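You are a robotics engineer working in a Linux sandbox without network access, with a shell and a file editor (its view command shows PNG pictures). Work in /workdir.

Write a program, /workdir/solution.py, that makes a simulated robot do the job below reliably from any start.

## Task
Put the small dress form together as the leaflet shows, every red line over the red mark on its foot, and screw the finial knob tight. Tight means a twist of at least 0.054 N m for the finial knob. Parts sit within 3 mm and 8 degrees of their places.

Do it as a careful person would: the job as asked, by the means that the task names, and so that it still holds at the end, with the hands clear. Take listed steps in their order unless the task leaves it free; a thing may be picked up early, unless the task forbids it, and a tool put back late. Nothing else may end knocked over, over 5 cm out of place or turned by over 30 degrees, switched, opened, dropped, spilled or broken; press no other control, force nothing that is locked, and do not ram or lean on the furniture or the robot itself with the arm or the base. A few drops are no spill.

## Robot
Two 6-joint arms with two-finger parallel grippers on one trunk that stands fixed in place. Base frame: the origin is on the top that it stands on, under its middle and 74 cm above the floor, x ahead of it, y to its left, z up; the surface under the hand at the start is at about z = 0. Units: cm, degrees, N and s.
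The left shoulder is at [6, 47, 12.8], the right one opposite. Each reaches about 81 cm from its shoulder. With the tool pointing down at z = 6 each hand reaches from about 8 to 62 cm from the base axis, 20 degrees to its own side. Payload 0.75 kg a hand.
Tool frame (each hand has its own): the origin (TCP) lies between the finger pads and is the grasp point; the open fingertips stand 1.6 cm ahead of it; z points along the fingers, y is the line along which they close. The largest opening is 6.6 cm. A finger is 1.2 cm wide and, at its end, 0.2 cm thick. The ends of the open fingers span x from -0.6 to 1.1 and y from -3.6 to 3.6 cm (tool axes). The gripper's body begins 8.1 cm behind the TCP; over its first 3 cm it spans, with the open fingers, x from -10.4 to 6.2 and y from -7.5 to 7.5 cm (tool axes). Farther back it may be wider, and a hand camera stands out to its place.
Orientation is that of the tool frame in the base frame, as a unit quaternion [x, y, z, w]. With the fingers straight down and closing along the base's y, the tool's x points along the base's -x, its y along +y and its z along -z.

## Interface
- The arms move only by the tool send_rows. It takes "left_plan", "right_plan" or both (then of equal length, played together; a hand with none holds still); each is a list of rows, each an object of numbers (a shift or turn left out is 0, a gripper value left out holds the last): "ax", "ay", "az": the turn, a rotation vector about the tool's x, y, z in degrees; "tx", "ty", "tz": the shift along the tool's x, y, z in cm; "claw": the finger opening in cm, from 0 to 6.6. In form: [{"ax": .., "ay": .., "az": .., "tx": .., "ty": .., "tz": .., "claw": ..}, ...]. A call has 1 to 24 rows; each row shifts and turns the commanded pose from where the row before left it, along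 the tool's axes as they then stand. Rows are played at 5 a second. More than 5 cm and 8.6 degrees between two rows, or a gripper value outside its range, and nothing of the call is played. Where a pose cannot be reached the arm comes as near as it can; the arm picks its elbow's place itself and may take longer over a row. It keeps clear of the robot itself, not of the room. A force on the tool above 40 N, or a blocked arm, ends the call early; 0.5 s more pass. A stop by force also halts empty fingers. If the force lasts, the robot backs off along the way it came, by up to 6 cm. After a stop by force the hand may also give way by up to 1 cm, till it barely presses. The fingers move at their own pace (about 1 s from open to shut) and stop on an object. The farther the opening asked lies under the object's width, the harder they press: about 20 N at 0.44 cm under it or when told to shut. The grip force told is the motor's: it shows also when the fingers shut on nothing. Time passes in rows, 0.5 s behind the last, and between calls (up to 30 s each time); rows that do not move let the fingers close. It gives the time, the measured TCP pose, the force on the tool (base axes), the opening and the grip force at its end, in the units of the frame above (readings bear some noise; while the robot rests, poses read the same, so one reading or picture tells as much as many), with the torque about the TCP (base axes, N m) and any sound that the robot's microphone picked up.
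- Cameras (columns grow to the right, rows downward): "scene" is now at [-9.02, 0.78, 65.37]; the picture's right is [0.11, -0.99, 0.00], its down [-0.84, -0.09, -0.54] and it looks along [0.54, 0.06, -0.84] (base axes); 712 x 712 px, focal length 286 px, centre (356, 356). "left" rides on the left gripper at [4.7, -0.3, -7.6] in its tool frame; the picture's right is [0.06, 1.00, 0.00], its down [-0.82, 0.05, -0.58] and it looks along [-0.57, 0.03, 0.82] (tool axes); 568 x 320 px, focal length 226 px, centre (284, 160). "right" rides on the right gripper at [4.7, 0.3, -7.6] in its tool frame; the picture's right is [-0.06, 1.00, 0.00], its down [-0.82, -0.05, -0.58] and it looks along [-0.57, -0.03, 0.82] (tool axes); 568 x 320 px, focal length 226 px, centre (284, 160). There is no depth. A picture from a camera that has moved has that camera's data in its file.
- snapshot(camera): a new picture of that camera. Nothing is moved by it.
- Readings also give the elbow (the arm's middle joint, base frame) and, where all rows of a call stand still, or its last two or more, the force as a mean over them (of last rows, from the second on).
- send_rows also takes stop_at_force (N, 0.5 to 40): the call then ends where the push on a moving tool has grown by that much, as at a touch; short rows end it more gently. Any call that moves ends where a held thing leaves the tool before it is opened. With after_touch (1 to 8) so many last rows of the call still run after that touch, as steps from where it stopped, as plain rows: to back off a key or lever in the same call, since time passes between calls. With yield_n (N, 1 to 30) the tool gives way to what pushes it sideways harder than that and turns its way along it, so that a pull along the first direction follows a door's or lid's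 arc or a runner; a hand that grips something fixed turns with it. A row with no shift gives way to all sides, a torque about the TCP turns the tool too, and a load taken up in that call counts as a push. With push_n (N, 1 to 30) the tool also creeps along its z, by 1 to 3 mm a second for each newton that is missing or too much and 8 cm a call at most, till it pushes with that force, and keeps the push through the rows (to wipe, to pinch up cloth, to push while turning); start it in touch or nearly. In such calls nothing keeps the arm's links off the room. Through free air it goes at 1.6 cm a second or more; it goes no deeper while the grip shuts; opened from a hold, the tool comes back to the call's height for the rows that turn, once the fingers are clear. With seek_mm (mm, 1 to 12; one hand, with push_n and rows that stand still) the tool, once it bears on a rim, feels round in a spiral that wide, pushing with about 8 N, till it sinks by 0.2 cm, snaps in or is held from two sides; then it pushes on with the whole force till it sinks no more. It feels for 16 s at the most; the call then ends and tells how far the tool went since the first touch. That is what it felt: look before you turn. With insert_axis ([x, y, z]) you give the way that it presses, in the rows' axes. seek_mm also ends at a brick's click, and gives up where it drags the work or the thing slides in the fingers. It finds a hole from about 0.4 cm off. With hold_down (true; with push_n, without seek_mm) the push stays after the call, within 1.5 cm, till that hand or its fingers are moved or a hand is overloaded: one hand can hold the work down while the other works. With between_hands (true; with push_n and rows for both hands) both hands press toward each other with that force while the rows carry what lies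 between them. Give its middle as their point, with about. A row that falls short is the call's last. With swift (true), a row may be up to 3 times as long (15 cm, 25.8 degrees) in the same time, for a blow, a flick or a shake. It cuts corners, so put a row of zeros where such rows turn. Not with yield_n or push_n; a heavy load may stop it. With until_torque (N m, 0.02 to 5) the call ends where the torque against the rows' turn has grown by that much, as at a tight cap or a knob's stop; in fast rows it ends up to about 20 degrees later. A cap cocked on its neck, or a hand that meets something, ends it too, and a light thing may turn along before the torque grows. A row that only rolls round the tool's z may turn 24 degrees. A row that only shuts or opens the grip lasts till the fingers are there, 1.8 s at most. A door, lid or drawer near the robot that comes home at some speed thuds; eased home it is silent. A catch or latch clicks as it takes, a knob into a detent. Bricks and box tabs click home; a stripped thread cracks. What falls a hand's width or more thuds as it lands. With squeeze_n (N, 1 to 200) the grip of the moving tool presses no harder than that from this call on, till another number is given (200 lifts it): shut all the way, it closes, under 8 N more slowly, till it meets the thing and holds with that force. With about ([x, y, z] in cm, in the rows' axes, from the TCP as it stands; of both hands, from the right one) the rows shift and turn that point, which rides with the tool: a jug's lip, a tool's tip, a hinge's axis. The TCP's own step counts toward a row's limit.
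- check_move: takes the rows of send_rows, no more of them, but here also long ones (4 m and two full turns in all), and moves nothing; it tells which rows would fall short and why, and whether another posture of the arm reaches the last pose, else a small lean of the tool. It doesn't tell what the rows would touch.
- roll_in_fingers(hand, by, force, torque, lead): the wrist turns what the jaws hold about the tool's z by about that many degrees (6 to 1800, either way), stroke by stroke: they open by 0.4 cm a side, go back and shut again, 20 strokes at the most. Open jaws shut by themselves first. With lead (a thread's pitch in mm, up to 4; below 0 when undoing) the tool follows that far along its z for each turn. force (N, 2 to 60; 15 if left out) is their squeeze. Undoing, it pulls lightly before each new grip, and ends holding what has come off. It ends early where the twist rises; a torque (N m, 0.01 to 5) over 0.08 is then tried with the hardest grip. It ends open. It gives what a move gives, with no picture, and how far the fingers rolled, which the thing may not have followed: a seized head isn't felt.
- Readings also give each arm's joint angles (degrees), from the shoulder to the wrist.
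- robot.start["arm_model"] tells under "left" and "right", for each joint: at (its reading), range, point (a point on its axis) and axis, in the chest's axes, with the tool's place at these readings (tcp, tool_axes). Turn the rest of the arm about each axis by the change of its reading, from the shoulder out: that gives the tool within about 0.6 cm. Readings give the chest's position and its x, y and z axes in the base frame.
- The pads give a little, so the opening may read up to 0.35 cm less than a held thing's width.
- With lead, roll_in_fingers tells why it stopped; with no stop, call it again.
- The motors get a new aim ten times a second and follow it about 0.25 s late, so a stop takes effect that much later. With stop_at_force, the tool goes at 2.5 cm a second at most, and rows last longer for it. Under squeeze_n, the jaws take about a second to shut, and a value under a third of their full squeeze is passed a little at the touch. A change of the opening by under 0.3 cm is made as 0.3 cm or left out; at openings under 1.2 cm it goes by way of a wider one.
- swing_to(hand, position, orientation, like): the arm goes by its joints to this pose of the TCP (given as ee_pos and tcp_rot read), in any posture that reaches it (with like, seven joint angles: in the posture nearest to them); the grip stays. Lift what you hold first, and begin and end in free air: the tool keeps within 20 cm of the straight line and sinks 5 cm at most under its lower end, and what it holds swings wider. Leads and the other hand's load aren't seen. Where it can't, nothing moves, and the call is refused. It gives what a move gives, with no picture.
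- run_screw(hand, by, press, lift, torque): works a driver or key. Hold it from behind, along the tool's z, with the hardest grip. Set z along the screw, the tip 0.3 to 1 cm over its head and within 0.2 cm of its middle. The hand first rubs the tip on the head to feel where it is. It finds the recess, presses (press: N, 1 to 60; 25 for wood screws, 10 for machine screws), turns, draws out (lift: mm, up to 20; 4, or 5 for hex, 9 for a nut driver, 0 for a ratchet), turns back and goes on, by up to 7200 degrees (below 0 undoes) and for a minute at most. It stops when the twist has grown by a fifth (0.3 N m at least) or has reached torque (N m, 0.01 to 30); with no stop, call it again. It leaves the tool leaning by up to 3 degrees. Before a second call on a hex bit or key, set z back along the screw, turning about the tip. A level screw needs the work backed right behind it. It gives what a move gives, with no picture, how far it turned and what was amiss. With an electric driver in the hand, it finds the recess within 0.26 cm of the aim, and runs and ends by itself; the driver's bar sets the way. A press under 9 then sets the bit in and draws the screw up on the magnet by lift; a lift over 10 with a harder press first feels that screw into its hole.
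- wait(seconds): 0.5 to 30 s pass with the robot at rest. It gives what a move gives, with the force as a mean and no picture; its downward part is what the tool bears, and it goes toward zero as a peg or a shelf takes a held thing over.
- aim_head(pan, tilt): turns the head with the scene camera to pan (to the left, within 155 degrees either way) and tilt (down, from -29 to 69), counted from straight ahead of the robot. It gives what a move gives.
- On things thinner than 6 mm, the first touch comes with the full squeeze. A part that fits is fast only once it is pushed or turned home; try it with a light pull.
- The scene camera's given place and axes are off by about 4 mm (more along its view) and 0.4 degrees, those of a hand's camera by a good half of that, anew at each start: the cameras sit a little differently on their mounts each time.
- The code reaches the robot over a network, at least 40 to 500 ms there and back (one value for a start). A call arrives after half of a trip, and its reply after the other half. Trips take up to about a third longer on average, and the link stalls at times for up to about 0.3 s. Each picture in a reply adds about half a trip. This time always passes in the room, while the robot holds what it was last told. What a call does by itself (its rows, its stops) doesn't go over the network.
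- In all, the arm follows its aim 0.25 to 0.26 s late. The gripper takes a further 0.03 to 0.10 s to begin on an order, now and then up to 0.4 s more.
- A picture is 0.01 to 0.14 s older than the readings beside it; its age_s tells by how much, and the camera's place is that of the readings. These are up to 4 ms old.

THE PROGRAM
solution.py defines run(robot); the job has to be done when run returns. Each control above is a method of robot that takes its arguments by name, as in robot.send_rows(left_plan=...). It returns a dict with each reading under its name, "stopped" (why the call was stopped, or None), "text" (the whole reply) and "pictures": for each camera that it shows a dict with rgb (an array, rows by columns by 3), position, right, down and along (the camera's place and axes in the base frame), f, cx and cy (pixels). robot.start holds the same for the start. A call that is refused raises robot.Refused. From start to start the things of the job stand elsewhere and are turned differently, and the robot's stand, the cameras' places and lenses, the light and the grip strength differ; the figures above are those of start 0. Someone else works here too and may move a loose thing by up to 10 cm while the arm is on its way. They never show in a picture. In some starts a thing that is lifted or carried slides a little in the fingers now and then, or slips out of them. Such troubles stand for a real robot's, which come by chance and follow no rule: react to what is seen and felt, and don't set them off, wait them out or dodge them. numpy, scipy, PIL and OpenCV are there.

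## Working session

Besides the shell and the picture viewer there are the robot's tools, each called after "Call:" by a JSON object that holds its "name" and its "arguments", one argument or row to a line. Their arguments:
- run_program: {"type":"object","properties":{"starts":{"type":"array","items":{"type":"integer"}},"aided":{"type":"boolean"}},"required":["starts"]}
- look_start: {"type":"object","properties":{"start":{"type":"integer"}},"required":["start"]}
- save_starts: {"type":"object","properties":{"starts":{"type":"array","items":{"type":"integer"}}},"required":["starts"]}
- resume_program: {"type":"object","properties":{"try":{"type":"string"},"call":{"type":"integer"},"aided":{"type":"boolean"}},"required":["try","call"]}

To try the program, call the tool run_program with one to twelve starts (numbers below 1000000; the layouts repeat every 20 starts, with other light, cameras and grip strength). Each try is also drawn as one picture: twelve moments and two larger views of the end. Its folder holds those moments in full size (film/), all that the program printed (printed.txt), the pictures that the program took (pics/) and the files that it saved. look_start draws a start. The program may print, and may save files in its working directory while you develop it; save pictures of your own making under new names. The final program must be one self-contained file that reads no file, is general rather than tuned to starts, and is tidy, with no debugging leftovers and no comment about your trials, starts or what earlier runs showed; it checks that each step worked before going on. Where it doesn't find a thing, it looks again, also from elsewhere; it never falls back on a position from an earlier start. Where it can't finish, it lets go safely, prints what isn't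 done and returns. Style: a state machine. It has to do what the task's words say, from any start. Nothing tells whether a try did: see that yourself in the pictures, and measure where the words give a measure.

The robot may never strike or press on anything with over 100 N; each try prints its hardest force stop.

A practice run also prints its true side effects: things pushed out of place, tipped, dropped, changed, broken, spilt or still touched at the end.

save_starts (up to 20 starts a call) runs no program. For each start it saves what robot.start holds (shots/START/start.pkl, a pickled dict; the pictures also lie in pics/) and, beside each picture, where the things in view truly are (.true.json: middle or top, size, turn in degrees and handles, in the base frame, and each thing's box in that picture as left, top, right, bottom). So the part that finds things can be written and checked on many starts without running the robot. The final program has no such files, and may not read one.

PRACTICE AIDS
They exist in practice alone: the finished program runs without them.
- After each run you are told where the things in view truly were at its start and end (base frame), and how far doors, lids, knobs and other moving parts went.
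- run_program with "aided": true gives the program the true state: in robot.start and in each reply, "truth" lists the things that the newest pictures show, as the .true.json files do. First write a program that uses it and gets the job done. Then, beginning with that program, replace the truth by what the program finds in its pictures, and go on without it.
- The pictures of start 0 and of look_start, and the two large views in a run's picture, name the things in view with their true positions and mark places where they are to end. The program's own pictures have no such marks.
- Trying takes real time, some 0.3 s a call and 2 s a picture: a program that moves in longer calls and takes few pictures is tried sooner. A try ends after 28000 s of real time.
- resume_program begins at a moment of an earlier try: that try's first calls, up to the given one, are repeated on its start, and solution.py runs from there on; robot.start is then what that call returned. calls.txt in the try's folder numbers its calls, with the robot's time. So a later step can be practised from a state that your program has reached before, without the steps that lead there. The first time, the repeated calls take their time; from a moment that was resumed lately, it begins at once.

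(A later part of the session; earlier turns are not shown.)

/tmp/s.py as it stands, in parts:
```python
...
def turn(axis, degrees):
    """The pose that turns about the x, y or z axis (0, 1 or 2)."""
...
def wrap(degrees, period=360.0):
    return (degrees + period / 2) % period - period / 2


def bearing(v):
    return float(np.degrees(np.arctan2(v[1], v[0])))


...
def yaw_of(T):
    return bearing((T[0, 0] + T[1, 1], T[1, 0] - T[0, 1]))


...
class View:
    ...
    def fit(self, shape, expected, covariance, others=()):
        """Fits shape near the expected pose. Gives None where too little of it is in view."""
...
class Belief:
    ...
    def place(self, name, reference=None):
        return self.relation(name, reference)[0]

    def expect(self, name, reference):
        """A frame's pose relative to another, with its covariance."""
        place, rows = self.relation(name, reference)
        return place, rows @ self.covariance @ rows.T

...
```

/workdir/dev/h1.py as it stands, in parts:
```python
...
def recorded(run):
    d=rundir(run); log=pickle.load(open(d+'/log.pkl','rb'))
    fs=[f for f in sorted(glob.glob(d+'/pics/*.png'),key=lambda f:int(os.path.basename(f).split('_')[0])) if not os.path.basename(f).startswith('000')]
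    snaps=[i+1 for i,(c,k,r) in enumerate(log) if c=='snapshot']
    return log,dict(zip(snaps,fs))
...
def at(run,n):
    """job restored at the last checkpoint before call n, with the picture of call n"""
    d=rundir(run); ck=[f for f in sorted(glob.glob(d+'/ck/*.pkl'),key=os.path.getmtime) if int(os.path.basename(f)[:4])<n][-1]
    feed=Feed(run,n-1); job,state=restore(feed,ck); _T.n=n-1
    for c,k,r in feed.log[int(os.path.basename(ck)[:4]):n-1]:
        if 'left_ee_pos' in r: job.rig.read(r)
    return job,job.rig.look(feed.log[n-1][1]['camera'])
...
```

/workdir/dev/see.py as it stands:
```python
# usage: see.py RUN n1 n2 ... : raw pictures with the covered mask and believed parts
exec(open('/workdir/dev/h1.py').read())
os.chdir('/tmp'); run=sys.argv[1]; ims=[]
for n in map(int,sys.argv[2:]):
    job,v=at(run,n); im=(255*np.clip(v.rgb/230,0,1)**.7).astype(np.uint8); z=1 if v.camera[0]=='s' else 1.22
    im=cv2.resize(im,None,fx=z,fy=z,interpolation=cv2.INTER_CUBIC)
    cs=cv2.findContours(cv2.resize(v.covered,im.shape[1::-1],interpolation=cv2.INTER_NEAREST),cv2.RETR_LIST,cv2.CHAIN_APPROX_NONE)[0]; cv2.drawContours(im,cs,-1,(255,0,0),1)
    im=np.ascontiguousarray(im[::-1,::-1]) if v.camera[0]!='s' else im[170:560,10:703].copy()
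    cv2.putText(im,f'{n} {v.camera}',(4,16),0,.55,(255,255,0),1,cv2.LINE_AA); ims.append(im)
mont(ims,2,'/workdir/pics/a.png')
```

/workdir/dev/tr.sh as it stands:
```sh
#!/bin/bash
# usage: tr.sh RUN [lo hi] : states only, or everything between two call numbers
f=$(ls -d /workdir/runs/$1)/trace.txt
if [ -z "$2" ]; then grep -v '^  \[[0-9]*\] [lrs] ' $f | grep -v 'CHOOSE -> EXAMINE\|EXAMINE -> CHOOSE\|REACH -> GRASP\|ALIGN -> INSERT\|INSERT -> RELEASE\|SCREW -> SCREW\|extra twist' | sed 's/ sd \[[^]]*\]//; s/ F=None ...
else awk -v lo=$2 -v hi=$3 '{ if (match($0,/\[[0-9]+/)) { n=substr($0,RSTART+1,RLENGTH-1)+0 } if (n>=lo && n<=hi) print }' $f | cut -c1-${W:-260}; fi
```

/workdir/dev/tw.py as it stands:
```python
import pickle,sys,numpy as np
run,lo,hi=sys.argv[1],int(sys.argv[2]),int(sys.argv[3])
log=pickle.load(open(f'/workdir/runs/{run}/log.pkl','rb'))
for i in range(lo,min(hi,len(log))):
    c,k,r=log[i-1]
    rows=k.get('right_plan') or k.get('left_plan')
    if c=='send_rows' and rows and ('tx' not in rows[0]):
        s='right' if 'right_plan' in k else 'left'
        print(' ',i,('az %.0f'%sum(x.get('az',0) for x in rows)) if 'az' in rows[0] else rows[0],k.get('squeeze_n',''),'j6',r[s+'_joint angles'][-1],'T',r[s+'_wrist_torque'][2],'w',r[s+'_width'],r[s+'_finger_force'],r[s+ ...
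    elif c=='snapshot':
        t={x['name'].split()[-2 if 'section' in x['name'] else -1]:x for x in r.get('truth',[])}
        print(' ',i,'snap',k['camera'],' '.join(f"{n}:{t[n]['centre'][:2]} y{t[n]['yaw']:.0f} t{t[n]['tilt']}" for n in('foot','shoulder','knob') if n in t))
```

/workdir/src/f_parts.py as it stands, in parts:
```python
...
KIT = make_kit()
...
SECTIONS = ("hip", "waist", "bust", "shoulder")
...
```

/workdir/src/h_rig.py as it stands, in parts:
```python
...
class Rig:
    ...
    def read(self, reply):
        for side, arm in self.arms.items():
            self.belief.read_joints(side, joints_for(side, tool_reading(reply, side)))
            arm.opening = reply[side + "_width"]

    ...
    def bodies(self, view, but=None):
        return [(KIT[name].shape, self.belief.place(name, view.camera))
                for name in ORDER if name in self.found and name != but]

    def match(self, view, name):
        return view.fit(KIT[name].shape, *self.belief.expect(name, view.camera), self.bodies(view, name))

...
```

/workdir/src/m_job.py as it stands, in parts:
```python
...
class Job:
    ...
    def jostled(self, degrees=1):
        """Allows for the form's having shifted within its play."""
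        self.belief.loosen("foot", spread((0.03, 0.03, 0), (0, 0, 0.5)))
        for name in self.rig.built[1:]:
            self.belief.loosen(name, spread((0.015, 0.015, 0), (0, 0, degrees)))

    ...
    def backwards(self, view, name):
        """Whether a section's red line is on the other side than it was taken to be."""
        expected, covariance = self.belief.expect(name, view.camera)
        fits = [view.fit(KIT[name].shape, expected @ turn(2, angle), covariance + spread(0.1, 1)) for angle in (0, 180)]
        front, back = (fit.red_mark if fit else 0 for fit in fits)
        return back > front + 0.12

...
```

Call:
{"name": "run_program", "arguments": {
  "starts": [253,255,257,258,259,254,272,244],
  "aided": true
}}

```text
start 253: the program ran to its end; ended at 974 s after 584 calls; force stops 0; side effects: none; picture: runs/024_start253/film.png
truly, at the start (base frame, cm): dress form foot middle [31.1, -4.3, 2.3], turned -78.0 degrees; turned column middle [11.7, -7.1, 1.4], turned -96.0 degrees; hem cage middle [19.5, 12.0, 3.0], turned -59.0 degrees; hip section middle [42.5, -8.6, 3.5], turned -90.0 degrees; waist section middle [35.6, 34.3, 3.2], turned -86.0 degrees; bust section middle [38.6, 11.8, 3.6], turned -4.0 degrees; shoulder section middle [27.3, -24.2, 3.2], turned 13.0 degrees; neck section middle [36.5, 25.0, 2.5], turned -150.0 degrees; finial knob middle [45.0, -36.4, 2.2], turned 101.0 degrees; dress form work board middle [33.5, -4.0, 0.5], turned -90.0 degrees; dress form leaflet middle [61.5, -4.0, 13.3], turned -90.0 degrees
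truly, at the end (base frame, cm): dress form foot middle [24.2, -12.0, 2.3], turned -163.0 degrees; turned column middle [24.2, -12.0, 6.4], turned 107.0 degrees; hem cage middle [24.2, -12.0, 7.0], turned -160.0 degrees; hip section middle [24.2, -12.2, 11.7], turned -162.0 degrees; waist section middle [24.2, -12.1, 15.4], turned -164.0 degrees; bust section middle [24.1, -11.8, 19.2], turned -163.0 degrees; shoulder section middle [24.1, -11.9, 23.0], turned -163.0 degrees; neck section middle [24.2, -12.1, 25.7], turned -166.0 degrees; finial knob middle [24.2, -12.1, 27.6], turned 71.0 degrees; dress form work board middle [33.5, -4.0, 0.5], turned -90.0 degrees; dress form leaflet middle [61.5, -4.0, 13.3], turned -90.0 degrees
ALIGN: the right arm was stopped in row 17 (right hand): the held thing left the tool; the commanded pose is n
Done: the form is put together and its knob is tight.
[584 974s] built 9

start 255: the program ran to its end; ended at 990 s after 570 calls; force stops 0; side effects: none; picture: runs/024_start255/film.png
truly, at the start (base frame, cm): dress form foot middle [46.4, -11.5, 2.3], turned -168.0 degrees; turned column middle [29.8, -10.2, 4.8], turned -102.0 degrees; hem cage middle [21.1, 6.3, 2.7], turned -80.0 degrees; hip section middle [45.0, 1.5, 3.5], turned -90.0 degrees; waist section middle [48.2, 25.6, 3.2], turned -45.0 degrees; bust section middle [51.1, 11.2, 3.6], turned -164.0 degrees; shoulder section middle [29.2, -37.3, 3.2], turned -177.0 degrees; neck section middle [38.8, 28.1, 2.5], turned 144.0 degrees; finial knob middle [51.6, -38.5, 2.2], turned 176.0 degrees; dress form work board middle [38.4, -9.1, 0.5], turned -91.0 degrees; dress form leaflet middle [66.5, -9.0, 13.3], turned -90.0 degrees
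truly, at the end (base frame, cm): dress form foot middle [28.2, -20.3, 2.3], turned -162.0 degrees; turned column middle [28.2, -20.3, 6.4], turned 108.0 degrees; hem cage middle [28.2, -20.3, 7.0], turned -159.0 degrees; hip section middle [28.3, -20.5, 11.7], turned -162.0 degrees; waist section middle [28.3, -20.4, 15.4], turned -164.0 degrees; bust section middle [28.2, -20.0, 19.2], turned -162.0 degrees; shoulder section middle [28.2, -20.2, 23.0], turned -163.0 degrees; neck section middle [28.2, -20.4, 25.7], turned -76.0 degrees; finial knob middle [28.2, -20.4, 27.6], turned -79.0 degrees; dress form work board middle [38.3, -9.1, 0.5], turned -91.0 degrees; dress form leaflet middle [66.5, -9.0, 13.3], turned -90.0 degrees
REACH: the foot is not where it was
Done: the form is put together and its knob is tight.
[570 990s] built 9

start 257: the program ran to its end; ended at 875 s after 536 calls; force stops 0; side effects: none; picture: runs/024_start257/film.png
truly, at the start (base frame, cm): dress form foot middle [35.6, 6.1, 2.3], turned -9.0 degrees; turned column middle [24.5, 11.0, 4.8], turned 96.0 degrees; hem cage middle [26.0, -6.3, 3.0], turned -81.0 degrees; hip section middle [40.4, -7.0, 3.5], turned 67.0 degrees; waist section middle [36.3, 36.8, 3.2], turned -7.0 degrees; bust section middle [50.1, 19.5, 3.6], turned -5.0 degrees; shoulder section middle [27.3, -22.3, 3.2], turned 176.0 degrees; neck section middle [45.1, 31.6, 2.5], turned 26.0 degrees; finial knob middle [38.9, -20.7, 2.2], turned 85.0 degrees; dress form work board middle [36.3, 4.9, 0.5], turned -92.0 degrees; dress form leaflet middle [66.2, 4.1, 13.3], turned -89.0 degrees
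truly, at the end (base frame, cm): dress form foot middle [29.7, 19.9, 2.3], turned -20.0 degrees; turned column middle [29.7, 19.9, 6.4], turned 163.0 degrees; hem cage middle [29.7, 19.9, 7.0], turned -16.0 degrees; hip section middle [29.8, 20.0, 11.7], turned -18.0 degrees; waist section middle [29.8, 20.0, 15.4], turned -22.0 degrees; bust section middle [29.6, 19.6, 19.2], turned -19.0 degrees; shoulder section middle [29.7, 19.7, 23.0], turned -20.0 degrees; neck section middle [29.8, 19.9, 25.7], turned -23.0 degrees; finial knob middle [29.8, 19.9, 27.6], turned 103.0 degrees; dress form work board middle [36.3, 4.9, 0.5], turned -92.0 degrees
REACH: the foot is not where it was
Done: the form is put together and its knob is tight.
[536 875s] built 9

start 258: the program ran to its end; ended at 1214 s after 669 calls; force stops 0; side effects: none; picture: runs/024_start258/film.png
truly, at the start (base frame, cm): dress form foot middle [41.4, -0.3, 2.3], turned 102.0 degrees; turned column middle [17.9, -18.6, 4.8], turned 114.0 degrees; hem cage middle [25.2, -1.5, 3.0], turned 116.0 degrees; hip section middle [39.3, -15.8, 3.5], turned -99.0 degrees; waist section middle [28.5, 32.4, 3.2], turned -80.0 degrees; bust section middle [34.9, 16.6, 3.6], turned -26.0 degrees; shoulder section middle [18.4, -27.6, 3.2], turned 103.0 degrees; neck section middle [27.5, 8.9, 2.5], turned -86.0 degrees; finial knob middle [29.8, -27.9, 2.2], turned 178.0 degrees; dress form work board middle [32.6, -4.2, 0.5], turned -88.0 degrees; dress form leaflet middle [61.5, 1.0, 13.3], turned -90.0 degrees
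truly, at the end (base frame, cm): dress form foot middle [22.7, 13.9, 2.3], turned 166.0 degrees; turned column middle [22.6, 13.9, 6.4], turned 168.0 degrees; hem cage middle [22.6, 13.9, 7.0], turned 172.0 degrees; hip section middle [22.6, 13.8, 11.7], turned 170.0 degrees; waist section middle [22.6, 13.8, 15.4], turned 169.0 degrees; bust section middle [22.7, 14.2, 19.2], turned 171.0 degrees; shoulder section middle [22.6, 14.1, 23.0], turned 170.0 degrees; neck section middle [22.6, 13.9, 25.7], turned 167.0 degrees; finial knob middle [22.6, 13.9, 27.6], turned -66.0 degrees; dress form work board middle [32.6, -4.1, 0.5], turned -88.0 degrees
SET_DOWN: the right arm was stopped in row 11 (right hand): the held thing left the tool; the commanded pose i
ALIGN: the left arm was stopped in row 5 (left hand): the held thing left the tool; the commanded pose is now 
REACH: the knob is not where it was
Done: the form is put together and its knob is tight.
[669 1214s] built 9

start 259: the program ran to its end; ended at 1025 s after 532 calls; force stops 0; side effects: none; picture: runs/024_start259/film.png
truly, at the start (base frame, cm): dress form foot middle [35.9, -0.6, 2.3], turned -92.0 degrees; turned column middle [23.6, 3.2, 4.8], turned 106.0 degrees; hem cage middle [18.7, -6.7, 3.0], turned 86.0 degrees; hip section middle [42.3, -14.7, 3.5], turned -114.0 degrees; waist section middle [41.1, 27.6, 3.2], turned -126.0 degrees; bust section middle [35.7, 10.0, 3.6], turned -11.0 degrees; shoulder section middle [23.8, -21.7, 3.2], turned -21.0 degrees; neck section middle [40.0, 36.4, 2.5], turned 137.0 degrees; finial knob middle [37.3, -32.4, 2.2], turned 84.0 degrees; dress form work board middle [32.9, -0.6, 0.5], turned -92.0 degrees;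 dress form leaflet middle [61.5, 1.0, 13.3], turned -90.0 degrees
truly, at the end (base frame, cm): dress form foot middle [23.7, 18.0, 2.3], turned -15.0 degrees; turned column middle [23.7, 18.0, 6.4], turned 164.0 degrees; hem cage middle [23.7, 18.0, 7.0], turned 168.0 degrees; hip section middle [23.7, 18.1, 11.7], turned -14.0 degrees; waist section middle [23.7, 18.1, 15.4], turned -18.0 degrees; bust section middle [23.6, 17.7, 19.2], turned -15.0 degrees; shoulder section middle [23.6, 17.9, 23.0], turned -15.0 degrees; neck section middle [23.6, 18.0, 25.7], turned 71.0 degrees; finial knob middle [23.6, 18.0, 27.6], turned 66.0 degrees
REACH: the bust is not where it was
Done: the form is put together and its knob is tight.
[532 1025s] built 9

start 254: the program ran to its end; ended at 1201 s after 616 calls; force stops 0; side effects: none; picture: runs/024_start254/film.png
truly, at the start (base frame, cm): dress form foot middle [30.3, -4.2, 2.3], turned -112.0 degrees; turned column middle [19.0, -15.5, 4.8], turned -88.0 degrees; hem cage middle [24.0, 12.3, 3.0], turned 107.0 degrees; hip section middle [36.1, -18.0, 3.5], turned 50.0 degrees; waist section middle [27.7, 27.9, 3.2], turned -48.0 degrees; bust section middle [39.6, 17.8, 3.6], turned -64.0 degrees; shoulder section middle [25.4, -26.6, 3.2], turned -61.0 degrees; neck section middle [53.9, 20.3, 1.3], turned -100.0 degrees; finial knob middle [44.8, -40.8, 2.2], turned 78.0 degrees; dress form work board middle [33.5, -4.0, 0.5], turned -90.0 degrees; dress form leaflet middle [61.1, -4.1, 13.3], turned -91.0 degrees
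truly, at the end (base frame, cm): dress form foot middle [27.4, -13.5, 2.3], turned -159.0 degrees; turned column middle [27.4, -13.6, 6.4], turned 111.0 degrees; hem cage middle [27.4, -13.6, 7.0], turned 22.0 degrees; hip section middle [27.4, -13.7, 11.7], turned -160.0 degrees; waist section middle [27.5, -13.7, 15.4], turned -161.0 degrees; bust section middle [27.3, -13.3, 19.2], turned -159.0 degrees; shoulder section middle [27.4, -13.4, 23.0], turned -160.0 degrees; neck section middle [27.5, -13.6, 25.7], turned -163.0 degrees; finial knob middle [27.5, -13.6, 27.6], turned -163.0 degrees; dress form work board middle [33.5, -4.0, 0.5], turned -90.0 degrees; dress form leaflet middle [61.1, -4.1, 13.3], turned -91.0 degrees
REACH: the foot is not where it was
Done: the form is put together and its knob is tight.
[616 1201s] built 9

start 272: the program ran to its end; ended at 1084 s after 592 calls; force stops 0; side effects: none; picture: runs/024_start272/film.png
truly, at the start (base frame, cm): dress form foot middle [45.6, -10.6, 2.3], turned -82.0 degrees; turned column middle [29.4, 0.0, 4.8], turned -154.0 degrees; hem cage middle [30.6, 11.8, 3.0], turned 66.0 degrees; hip section middle [51.4, 7.3, 3.5], turned 88.0 degrees; waist section middle [51.3, 34.6, 3.2], turned 180.0 degrees; bust section middle [48.9, 21.0, 3.6], turned 16.0 degrees; shoulder section middle [32.0, -27.2, 3.2], turned -146.0 degrees; neck section middle [35.7, 33.7, 2.5], turned -19.0 degrees; finial knob middle [48.3, -28.4, 2.2], turned -170.0 degrees; dress form work board middle [37.2, 5.4, 0.5], turned -89.0 degrees; dress form leaflet middle [66.5, 6.0, 13.3], turned -90.0 degrees
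truly, at the end (base frame, cm): dress form foot middle [27.7, -14.8, 2.3], turned -162.0 degrees; turned column middle [27.7, -14.8, 6.4], turned -73.0 degrees; hem cage middle [27.7, -14.8, 7.0], turned 19.0 degrees; hip section middle [27.7, -14.9, 11.7], turned -163.0 degrees; waist section middle [27.7, -14.9, 15.4], turned -166.0 degrees; bust section middle [27.6, -14.5, 19.2], turned -162.0 degrees; shoulder section middle [27.7, -14.7, 23.0], turned -163.0 degrees; neck section middle [27.7, -14.9, 25.7], turned -73.0 degrees; finial knob middle [27.7, -14.9, 27.6], turned -111.0 degrees; dress form work board middle [37.2, 5.4, 0.5], turned -89.0 degrees
Done: the form is put together and its knob is tight.
[592 1084s] built 9

start 244: the program ran to its end; ended at 1069 s after 596 calls; force stops 0; side effects: none; picture: runs/024_start244/film.png
truly, at the start (base frame, cm): dress form foot middle [43.9, 2.3, 2.3], turned -174.0 degrees; turned column middle [11.1, -18.6, 1.4], turned -107.0 degrees; hem cage middle [23.1, 3.8, 3.0], turned -32.0 degrees; hip section middle [41.4, -11.5, 3.5], turned -116.0 degrees; waist section middle [45.1, 36.7, 3.2], turned -108.0 degrees; bust section middle [38.2, 13.8, 3.6], turned 80.0 degrees; shoulder section middle [24.4, -34.1, 3.2], turned 158.0 degrees; neck section middle [36.1, 36.8, 2.5], turned 20.0 degrees; finial knob middle [51.8, -24.3, 1.4], turned 82.0 degrees; dress form work board middle [33.5, 1.0, 0.5], turned -90.0 degrees; dress form leaflet middle [61.5, 1.0, 13.3], turned -90.0 degrees
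truly, at the end (base frame, cm): dress form foot middle [23.9, -12.1, 2.3], turned -164.0 degrees; turned column middle [23.9, -12.1, 6.4], turned -162.0 degrees; hem cage middle [23.9, -12.1, 7.0], turned 20.0 degrees; hip section middle [23.9, -12.3, 11.7], turned -162.0 degrees; waist section middle [23.9, -12.2, 15.4], turned -166.0 degrees; bust section middle [23.8, -11.8, 19.2], turned -165.0 degrees; shoulder section middle [23.8, -12.0, 23.0], turned -165.0 degrees; neck section middle [23.8, -12.1, 25.7], turned -169.0 degrees; finial knob middle [23.8, -12.2, 27.6], turned 125.0 degrees
Done: the form is put together and its knob is tight.
[596 1069s] built 9
```

```bash
cd /workdir; for r in 255 257 254; do W=210 dev/tr.sh 024_start$r | grep -B3 -A7 'foot is not' | grep -v 'RECOVER ->\|CHECK_FORM\|SURVEY'; n=$(grep -B3 'foot is not' runs/024_start$r/trace.txt | cut -c1-150); echo "$n"; echo; done;  W=210 dev/tr.sh 024_start258 | tail -12
```

```text
[34 77s] KNOWN foot d0.3 t0/0 y-0 | colu d0.3 t0/0 y1 | hem  d0.6 t12/13 y1 | hip d0.4 t0/0 y-0 | wais d0.6 t0/0 y-1 | bust d0.8 t0/0 y-0 | shou d0.4 t0/0 y-0 | neck d0.5 t0/0 | knob d0.4 t0/0
[34 77s] CHOOSE -> REACH foot right way=0 fits=False from [ 46.47 -11.79] tilt 0 to [ 28.49 -20.44] tilt 0 hand tilt 0/0
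REACH: the foot is not where it was
[49 109s] CHOOSE -> REACH column right way=0 fits=False from [ 29.85 -10.47] tilt 0 to [24.82 -6.21] tilt 0 hand tilt 0/0 cpu 1.2
[59 126s] GRASP -> SET_DOWN column w=1.09 inhand [ 0.08 -0.05 -0.16]
[70 142s] SET_DOWN -> CHOOSE 
[70 142s] CHOOSE -> REACH foot right way=0 fits=False from [37.51 -7.54] tilt 0 to [ 28.49 -20.44] tilt 0 hand tilt 0/0
[34 77s] KNOWN foot d0.3 t0/0 y-0 | colu d0.3 t0/0 y1 | hem  d0.6 t12/13 y1 | hip d0.4 t0/0 y-0 | wais d0.6 t0/0 y-1 | bust d0.8 t0/0 y-0 | shou d0.4 
[34 77s] CHOOSE -> REACH foot right way=0 fits=False from [ 46.47 -11.79] tilt 0 to [ 28.49 -20.44] tilt 0 hand tilt 0/0 cpu 0.1
  [40] r foot n=147 share=0.03 moved=[-0.04 -0.12  0.    0.01  0.02  0.46]
REACH: the foot is not where it was

[31 62s] KNOWN foot d0.4 t0/0 y-1 | colu d0.2 t0/0 y-3 | hem  d0.1 t0/0 y0 | hip d0.4 t0/0 y-0 | wais d0.6 t0/0 y-0 | bust d0.3 t0/0 y-1 | shou d0.5 t0/0 y-0 | neck d0.4 t0/0 | knob d0.3 t0/0
[31 62s] CHOOSE -> REACH foot left way=0 fits=False from [35.72  5.72] tilt 0 to [29.86 19.55] tilt 0 hand tilt 0/0
REACH: the foot is not where it was
[49 100s] CHOOSE -> REACH foot left way=0 fits=False from [41.09  8.63] tilt 0 to [29.86 19.55] tilt 0 hand tilt 0/0
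[59 116s] GRASP -> SLIDE foot w=1.2 inhand [ 0.04  0.01 -0.12]
[66 132s] SLIDE -> CHOOSE 
[66 132s] CHOOSE -> REACH column left way=0 fits=True from [24.64 10.77] tilt 0 to [29.86 19.53] tilt 0 hand tilt 0/0
[31 62s] KNOWN foot d0.4 t0/0 y-1 | colu d0.2 t0/0 y-3 | hem  d0.1 t0/0 y0 | hip d0.4 t0/0 y-0 | wais d0.6 t0/0 y-0 | bust d0.3 t0/0 y-1 | shou d0.5 t
[31 62s] CHOOSE -> REACH foot left way=0 fits=False from [35.72  5.72] tilt 0 to [29.86 19.55] tilt 0 hand tilt 0/0 cpu 0.1
  [40] l foot n=157 share=0.07 moved=[ 0.07  0.02  0.01 -0.05  0.06  0.73]
REACH: the foot is not where it was

[36 89s] KNOWN foot d0.4 t0/0 y0 | colu d0.3 t0/0 y1 | hem  d0.2 t0/0 y-0 | hip d0.4 t0/0 y-0 | wais d0.2 t0/0 y1 | bust d0.6 t0/0 y0 | shou d0.5 t0/0 y-0 | neck d0.1 t138/137 | knob d0.4 t0/0
[36 89s] CHOOSE -> REACH foot right way=0 fits=False from [30.56 -3.94] tilt 0 to [ 27.89 -13.33] tilt 0 hand tilt 0/0
REACH: the foot is not where it was
[50 120s] CHOOSE -> REACH foot right way=0 fits=False from [ 27.69 -11.01] tilt 0 to [ 27.89 -13.33] tilt 0 hand tilt 0/0
[60 138s] GRASP -> SLIDE foot w=1.17 inhand [-0.05 -0.    0.04]
[67 152s] SLIDE -> CHOOSE 
[67 152s] CHOOSE -> REACH column right way=0 fits=True from [ 19.27 -15.28] tilt 0 to [ 27.65 -13.24] tilt 0 hand tilt 0/0
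[36 89s] KNOWN foot d0.4 t0/0 y0 | colu d0.3 t0/0 y1 | hem  d0.2 t0/0 y-0 | hip d0.4 t0/0 y-0 | wais d0.2 t0/0 y1 | bust d0.6 t0/0 y0 | shou d0.5 t0/0
[36 89s] CHOOSE -> REACH foot right way=0 fits=False from [30.56 -3.94] tilt 0 to [ 27.89 -13.33] tilt 0 hand tilt 0/0 cpu 0.1
  [42] r foot n=171 share=0.03 moved=[-0.04  0.01  0.    0.02 -0.05 -0.39]
REACH: the foot is not where it was

[479 904s] INSERT -> SCREW knob astray [-0.09  0.03  0.54  0.61  2.92 -0.68] true [22.6, 13.9, 28.1] yaw -65.0 tilt 1
[578 1072s] SCREW -> TIGHTEN gap -0.04 free 0.029 twisted [ -2.2  -7.6 -13.3 -18.1 -20.7] true [-5, -9, -10, -15, -21, -26, -32, 103]
[609 1121s] TIGHTEN -> INSPECT gap -0.04 free 0.029 twisted [ -2.   -7.2 -12.8 -17.5 -20. ] true [-3, -1, -4, -8, -10, -14, -17, 110]
[611 1127s] INSPECT -> STRAIGHTEN gap -0.04 free 0.029 twisted [ -3.5  -5.9 -11.1 -13.9 -17.5] true [-3, -1, -4, -8, -10, -14, -17, 110]
[627 1152s] STRAIGHTEN -> INSPECT gap -0.05 free 0.029 twisted [-2.9 -3.5 -6.6 -3.   0.4] true [2, 2, 0, -4, 0, 4, 0, 127] cpu 1.4
[629 1153s] INSPECT -> STRAIGHTEN gap -0.06 free 0.029 twisted [-2.2 -4.  -7.1 -3.3  0.4] true [2, 2, 0, -4, 0, 4, 0, 127]
[648 1178s] STRAIGHTEN -> INSPECT gap -0.05 free 0.029 twisted [-4.5 -4.8 -7.8 -3.9 -0. ] true [2, 3, 1, -2, 1, 5, 2, 129] cpu 1.6
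[650 1180s] INSPECT -> STRAIGHTEN gap -0.05 free 0.029 twisted [-4.1 -5.3 -7.9 -4.   0.4] true [2, 3, 1, -2, 1, 5, 2, 129]
[664 1200s] STRAIGHTEN -> INSPECT gap -0.05 free 0.029 twisted [-1.  -1.9 -2.6  0.2 -0.2] true [2, 6, 4, 3, 5, 4, 1, 128] cpu 1.1
[666 1201s] INSPECT -> LEAVE gap -0.05 free 0.029 twisted [-0.5 -1.6 -2.6  0.3 -0.5] true [2, 6, 4, 3, 5, 4, 1, 128]
[669 1214s] LEAVE -> DONE 
Done: the form is put together and its knob is tight.
```

```bash
cd /workdir; W=150 dev/tr.sh 024_start258 575 666 | grep 'foot\|column\|->' ; python dev/tw.py 024_start258 575 668 | grep snap | cut -c1-60 | uniq -f3; python dev/see.py 024_start258 611 629 650 666
```

```text
[578 1072s] SCREW -> TIGHTEN gap -0.04 free 0.029 twisted [ -2.2  -7.6 -13.3 -18.1 -20.7] true [-5, -9, -10, -15, -21, -26, -32, 103] cpu 0.4
[609 1121s] TIGHTEN -> INSPECT gap -0.04 free 0.029 twisted [ -2.   -7.2 -12.8 -17.5 -20. ] true [-3, -1, -4, -8, -10, -14, -17, 110] cpu 0.4
  [611] r foot n=109 share=0.77 moved=[ 0.02 -0.04  0.   -0.02 -0.02  0.24]
  [611] r column n=38 share=0.66 moved=[ 0.04 -0.05 -0.   -0.01 -0.01 -0.14]
[611 1127s] INSPECT -> STRAIGHTEN gap -0.04 free 0.029 twisted [ -3.5  -5.9 -11.1 -13.9 -17.5] true [-3, -1, -4, -8, -10, -14, -17, 110] cpu 0.6
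  [619] r foot n=108 share=0.79 moved=[-0.   -0.02  0.   -0.02 -0.02  0.21]
  [619] r column n=39 share=0.76 moved=[ 0.03 -0.02  0.    0.    0.01  0.23]
  [621] r foot n=107 share=0.80 moved=[-0.   -0.01  0.   -0.02 -0.    0.14]
  [621] r column n=36 share=0.77 moved=[ 0.01 -0.02  0.   -0.   -0.   -0.04]
  [623] r foot n=107 share=0.78 moved=[-0.02  0.    0.   -0.03 -0.    0.17]
  [623] r column n=37 share=0.79 moved=[ 0.01 -0.04  0.   -0.    0.01  0.09]
  [625] r foot n=107 share=0.78 moved=[-0.01  0.01  0.01 -0.01 -0.01  0.15]
  [625] r column n=38 share=0.79 moved=[-0.   -0.02  0.    0.    0.    0.04]
[627 1152s] STRAIGHTEN -> INSPECT gap -0.05 free 0.029 twisted [-2.9 -3.5 -6.6 -3.   0.4] true [2, 2, 0, -4, 0, 4, 0, 127] cpu 1.4
  [629] r foot n=96 share=0.76 moved=[-0.   -0.03 -0.   -0.02 -0.02  0.28]
  [629] r column n=39 share=0.75 moved=[-0.01 -0.01  0.    0.    0.01  0.12]
[629 1153s] INSPECT -> STRAIGHTEN gap -0.06 free 0.029 twisted [-2.2 -4.  -7.1 -3.3  0.4] true [2, 2, 0, -4, 0, 4, 0, 127] cpu 0.3
  [638] r foot n=86 share=0.78 moved=[-0.   -0.04 -0.   -0.02 -0.03  0.36]
  [638] r column n=37 share=0.72 moved=[-0.   -0.01  0.    0.01  0.01  0.34]
  [640] r foot n=85 share=0.76 moved=[-0.   -0.03  0.01  0.   -0.01  0.29]
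  [640] r column n=36 share=0.74 moved=[ 0.01 -0.01  0.    0.    0.01  0.34]
  [642] r foot n=83 share=0.78 moved=[-0.   -0.02  0.   -0.02 -0.01  0.24]
  [642] r column n=38 share=0.65 moved=[-0.01 -0.03 -0.   -0.    0.    0.17]
  [644] r foot n=87 share=0.77 moved=[-0.01 -0.01  0.01  0.   -0.    0.17]
  [644] r column n=36 share=0.83 moved=[-0.01 -0.02  0.   -0.    0.01  0.16]
  [646] r foot n=82 share=0.78 moved=[-0.   -0.02  0.01 -0.   -0.01  0.32]
  [646] r column n=39 share=0.80 moved=[-0.01 -0.02  0.   -0.    0.    0.01]
[648 1178s] STRAIGHTEN -> INSPECT gap -0.05 free 0.029 twisted [-4.5 -4.8 -7.8 -3.9 -0. ] true [2, 3, 1, -2, 1, 5, 2, 129] cpu 1.6
  [650] r foot n=111 share=0.77 moved=[ 0.01  0.04  0.01 -0.    0.01  0.09]
  [650] r column n=36 share=0.72 moved=[-0.02 -0.02  0.   -0.    0.    0.03]
[650 1180s] INSPECT -> STRAIGHTEN gap -0.05 free 0.029 twisted [-4.1 -5.3 -7.9 -4.   0.4] true [2, 3, 1, -2, 1, 5, 2, 129] cpu 0.3
  [658] r foot n=109 share=0.77 moved=[-0.01  0.    0.01 -0.01 -0.    0.12]
  [658] r column n=45 share=0.77 moved=[ 0.03 -0.04 -0.    0.    0.02  0.53]
  [660] r foot n=110 share=0.78 moved=[-0.01 -0.01  0.   -0.01 -0.    0.13]
  [660] r column n=39 share=0.84 moved=[-0.03 -0.02  0.   -0.    0.01  0.2 ]
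  [662] r foot n=111 share=0.79 moved=[ 0.01  0.01  0.   -0.02 -0.01  0.16]
  [662] r column n=40 share=0.84 moved=[-0.01 -0.02  0.    0.    0.01  0.31]
[664 1200s] STRAIGHTEN -> INSPECT gap -0.05 free 0.029 twisted [-1.  -1.9 -2.6  0.2 -0.2] true [2, 6, 4, 3, 5, 4, 1, 128] cpu 1.1
  [666] r foot n=108 share=0.79 moved=[ 0.01  0.    0.   -0.02 -0.01  0.13]
  [666] r column n=41 share=0.80 moved=[-0.01 -0.02  0.    0.    0.01  0.47]
[666 1201s] INSPECT -> LEAVE gap -0.05 free 0.029 twisted [-0.5 -1.6 -2.6  0.3 -0.5] true [2, 6, 4, 3, 5, 4, 1, 128] cpu 0.4
  581 snap right foot:[22.7, 13.9] y166 t0 shoulder:[22.8, 1
  582 snap left foot:[22.7, 13.9] y166 t0 shoulder:[22.8, 14
  611 snap right foot:[22.7, 13.9] y166 t0 shoulder:[22.8, 1
  615 snap left foot:[22.7, 13.9] y166 t0 shoulder:[22.8, 14
  619 snap right foot:[22.7, 13.9] y166 t0 shoulder:[22.7, 1
  633 snap left foot:[22.7, 13.9] y166 t0 shoulder:[22.7, 14
  638 snap right foot:[22.7, 13.9] y166 t0 shoulder:[22.7, 1
  654 snap left foot:[22.7, 13.9] y166 t0 shoulder:[22.7, 14
  658 snap right foot:[22.7, 13.9] y166 t0 shoulder:[22.7, 1
  662 snap right foot:[22.7, 13.9] y166 t0 shoulder:[22.6, 1
```

View /workdir/pics/a.png

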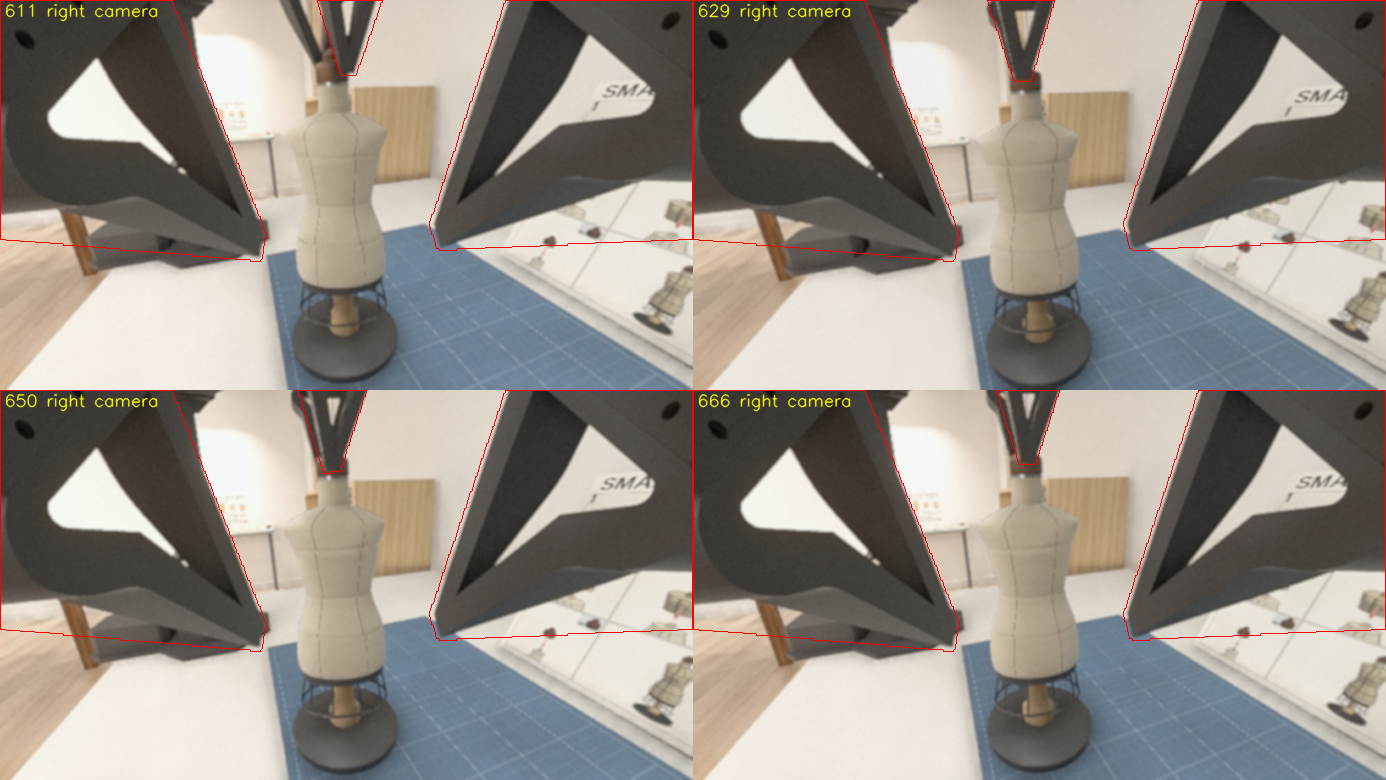

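```bash
cd /workdir; cat > /tmp/t6.py <<'E'
exec(open('/workdir/dev/h1.py').read())
os.chdir('/tmp')
import re
for d in sorted(glob.glob('/workdir/runs/02[234]_*')):
    run=os.path.basename(d); txt=open(d+'/trace.txt').read()
    ns=[int(x) for x in re.findall(r'\[(\d+) \d+s\] INSPECT ->',txt)]
    if not ns: continue
    n=ns[0]; job,v=at(run,n); b=job.belief; rig=job.rig
    true=[t for t in recorded(run)[0][n-1][2]['truth'] if 'foot' in t['name']]
    look=wrap(bearing(b.place(v.camera)[:3,2])-bearing(b.place('foot')[:3,1]))
    out=[]
    for off,deg in ((0,4),(10,4),(-10,4),(20,12),(-20,12)):
        E,C=b.expect('foot',v.camera); C=C+np.pad(deg**2*np.outer(E[:3,2],E[:3,2]),(3,0))
        f=v.fit(KIT['foot'].shape,E@turn(2,off),C,rig.bodies(v,'foot'))
        out.append(f"{f.red_mark:5.2f}/{wrap(yaw_of(b.place(v.camera)@f.pose)-true[0]['yaw']) if true else 99:5.1f}")
    print(run,f'look {look:5.0f}',*out)
E
python /tmp/t6.py 2>&1 | grep -v '^  \['
```

```text
022_start221 look    -5  0.30/ -0.1  0.30/ -0.1  0.30/ -0.1  0.30/ -0.1  0.30/ -0.1
022_start223 look   176  0.00/  0.3 -0.04/ 10.4  0.00/ -9.7 -0.08/ 15.2 -0.00/-19.6
022_start224 look     1  0.30/ -0.2  0.30/ -0.1  0.30/ -0.2  0.30/ -0.2  0.30/ -0.1
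022_start225 look  -163  0.29/ -0.9  0.00/  9.6  0.15/ -1.0  0.00/ 19.7 -0.16/-28.2
022_start226 look   178  0.00/  0.3  0.00/  8.5  0.00/ -9.7 -0.08/ 17.4  0.00/-16.8
022_start227 look    -1  0.30/  0.0  0.30/  0.2  0.30/  0.0  0.30/  0.1  0.30/  0.1
022_start236 look     1  0.30/ -0.6  0.30/ -0.5  0.30/ -0.6  0.30/ -0.5  0.30/ -0.5
023_start234 look    -3  0.30/  0.4  0.30/  0.4  0.30/  0.4  0.30/  0.4  0.30/  0.5
023_start240 look    -1  0.30/ -0.5  0.30/ -0.5  0.30/ -0.5 -0.18/ 20.2 -0.20/-17.1
023_start242 look  -164  0.21/  0.6  0.00/ 12.2  0.29/  0.8  0.00/ 22.2 -0.12/-13.6
023_start248 look    -3  0.30/  0.5  0.30/  0.6  0.30/  0.5  0.30/  0.5  0.30/  0.5
023_start249 look     3  0.30/ -1.1  0.30/ -1.0  0.30/ -1.1 -0.20/ 16.5 -0.20/-25.0
023_start250 look    -1  0.30/ -0.2  0.30/ -0.2  0.30/ -0.2  0.30/ -0.2 -0.15/-17.7
023_start251 look    -0  0.30/ -0.2 -0.19/  4.4  0.30/ -0.2  0.30/ -0.2  0.30/ -0.3
023_start252 look    13  0.30/  0.8  0.30/  0.7  0.30/  0.8  0.30/  0.7  0.30/  0.8
024_start244 look     0  0.30/ -0.2  0.30/ -0.2  0.30/ -0.2  0.30/ -0.2  0.30/ -0.3
024_start253 look     0  0.30/  0.1  0.30/  0.1  0.30/  0.1  0.30/  0.0  0.30/  0.1
024_start254 look    -4  0.30/  0.0  0.30/  0.1  0.30/  0.0  0.30/  0.0 -0.18/-15.3
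024_start255 look     0  0.30/ -0.5  0.30/ -0.5  0.30/ -0.5  0.30/ -0.5  0.30/ -0.5
024_start257 look    17  0.30/ -0.0  0.30/ -0.0  0.30/ -0.1  0.30/ -0.0  0.30/ -0.1
024_start258 look   175  0.00/  1.7  0.00/ 12.3  0.00/ -8.3 -0.06/ 12.8 -0.04/-15.7
024_start259 look    13  0.30/ -0.4  0.30/ -0.4  0.30/ -0.4  0.30/ -0.4  0.30/ -0.4
024_start272 look    -1  0.30/  0.5  0.30/  0.5  0.30/  0.5  0.30/  0.5 -0.19/-15.6
```

```bash
cd /workdir; cat > /tmp/t7.py <<'E'
exec(open('/workdir/dev/h1.py').read())
os.chdir('/tmp')
import re
for d in sorted(glob.glob('/workdir/runs/02[234]_*')):
    run=os.path.basename(d); txt=open(d+'/trace.txt').read()
    ns=[int(x) for x in re.findall(r'\[(\d+) \d+s\] INSPECT ->',txt)]
    if not ns: continue
    n=ns[-1]; job,v=at(run,n); b=job.belief; rig=job.rig
    look=wrap(bearing(b.place(v.camera)[:3,2])-bearing(b.place('foot')[:3,1]))
    if abs(look)>90: continue
    job.jostled(2)
    print(run,f'look {look:5.0f}',*[f'{rig.match(v,nm).red_mark:5.2f}' for nm in ('foot',*SECTIONS)], [job.backwards(v,nm) for nm in SECTIONS].count(True))
E
python /tmp/t7.py 2>&1 | grep -v '^  \['; sed -n 1,112p src/e_belief.py | grep -n -A28 'def absorb'
```

```text
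022_start221 look    -5  0.30  0.30  0.30  0.30  0.30 0
022_start224 look     1  0.30  0.30  0.30  0.30  0.30 0
022_start227 look    -1  0.30  0.30  0.30  0.30  0.30 0
022_start236 look     2  0.30  0.30  0.30  0.30  0.30 0
023_start234 look    -3  0.30  0.30  0.30  0.30  0.30 0
023_start240 look     0  0.30  0.30  0.30  0.30  0.30 0
023_start248 look    -2  0.30  0.30  0.30  0.30  0.30 0
023_start249 look     2  0.30  0.30  0.30  0.30  0.30 0
023_start250 look    -2  0.30  0.30  0.30  0.30  0.30 0
023_start251 look     1  0.30  0.30  0.30  0.30  0.30 0
023_start252 look    14  0.30  0.30  0.30  0.30  0.30 0
024_start244 look     2  0.30  0.30  0.30  0.30  0.30 0
024_start253 look     0  0.30  0.30  0.30  0.30  0.30 0
024_start254 look    -4  0.30  0.30  0.30  0.30  0.30 0
024_start255 look    -1  0.30  0.30  0.30  0.30  0.30 0
024_start257 look     3  0.30  0.30  0.30  0.30  0.30 0
024_start259 look    -2  0.23  0.30  0.30  0.30  0.30 0
024_start272 look    -2  0.30  0.30  0.30  0.30  0.30 0
94:    def absorb(self, name, camera, fit, floor):
95-        """Takes in what a camera has measured of a frame, but no finer than floor."""
96-        soften = np.linalg.inv(np.eye(6) + fit.information @ floor)
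97-        self.update(name, camera, fit.pose, soften @ fit.information, soften @ fit.pull)
98-
99-    def insist(self, name, reference, place, covariance):
100-        """Takes in that a frame is at about this pose, as contact demands."""
101-        self.update(name, reference, place, np.linalg.inv(covariance), np.zeros(6))
102-
103-    def update(self, name, reference, place, information, pull):
104-        expected, rows = self.relation(name, reference)
105-        shared = self.covariance @ rows.T
106-        gain = shared @ np.linalg.inv(np.eye(6) + information @ rows @ shared)
107-        self.covariance -= gain @ information @ shared.T
108-        self.covariance = (self.covariance + self.covariance.T) / 2
109-        step = gain @ (pull + information @ offset(place, expected))
110-        for other, slot in self.slots.items():
111-            value = self.values[other]
112-            self.values[other] = nudged(value, step[slot]) if value.ndim == 2 else value + step[slot]
```

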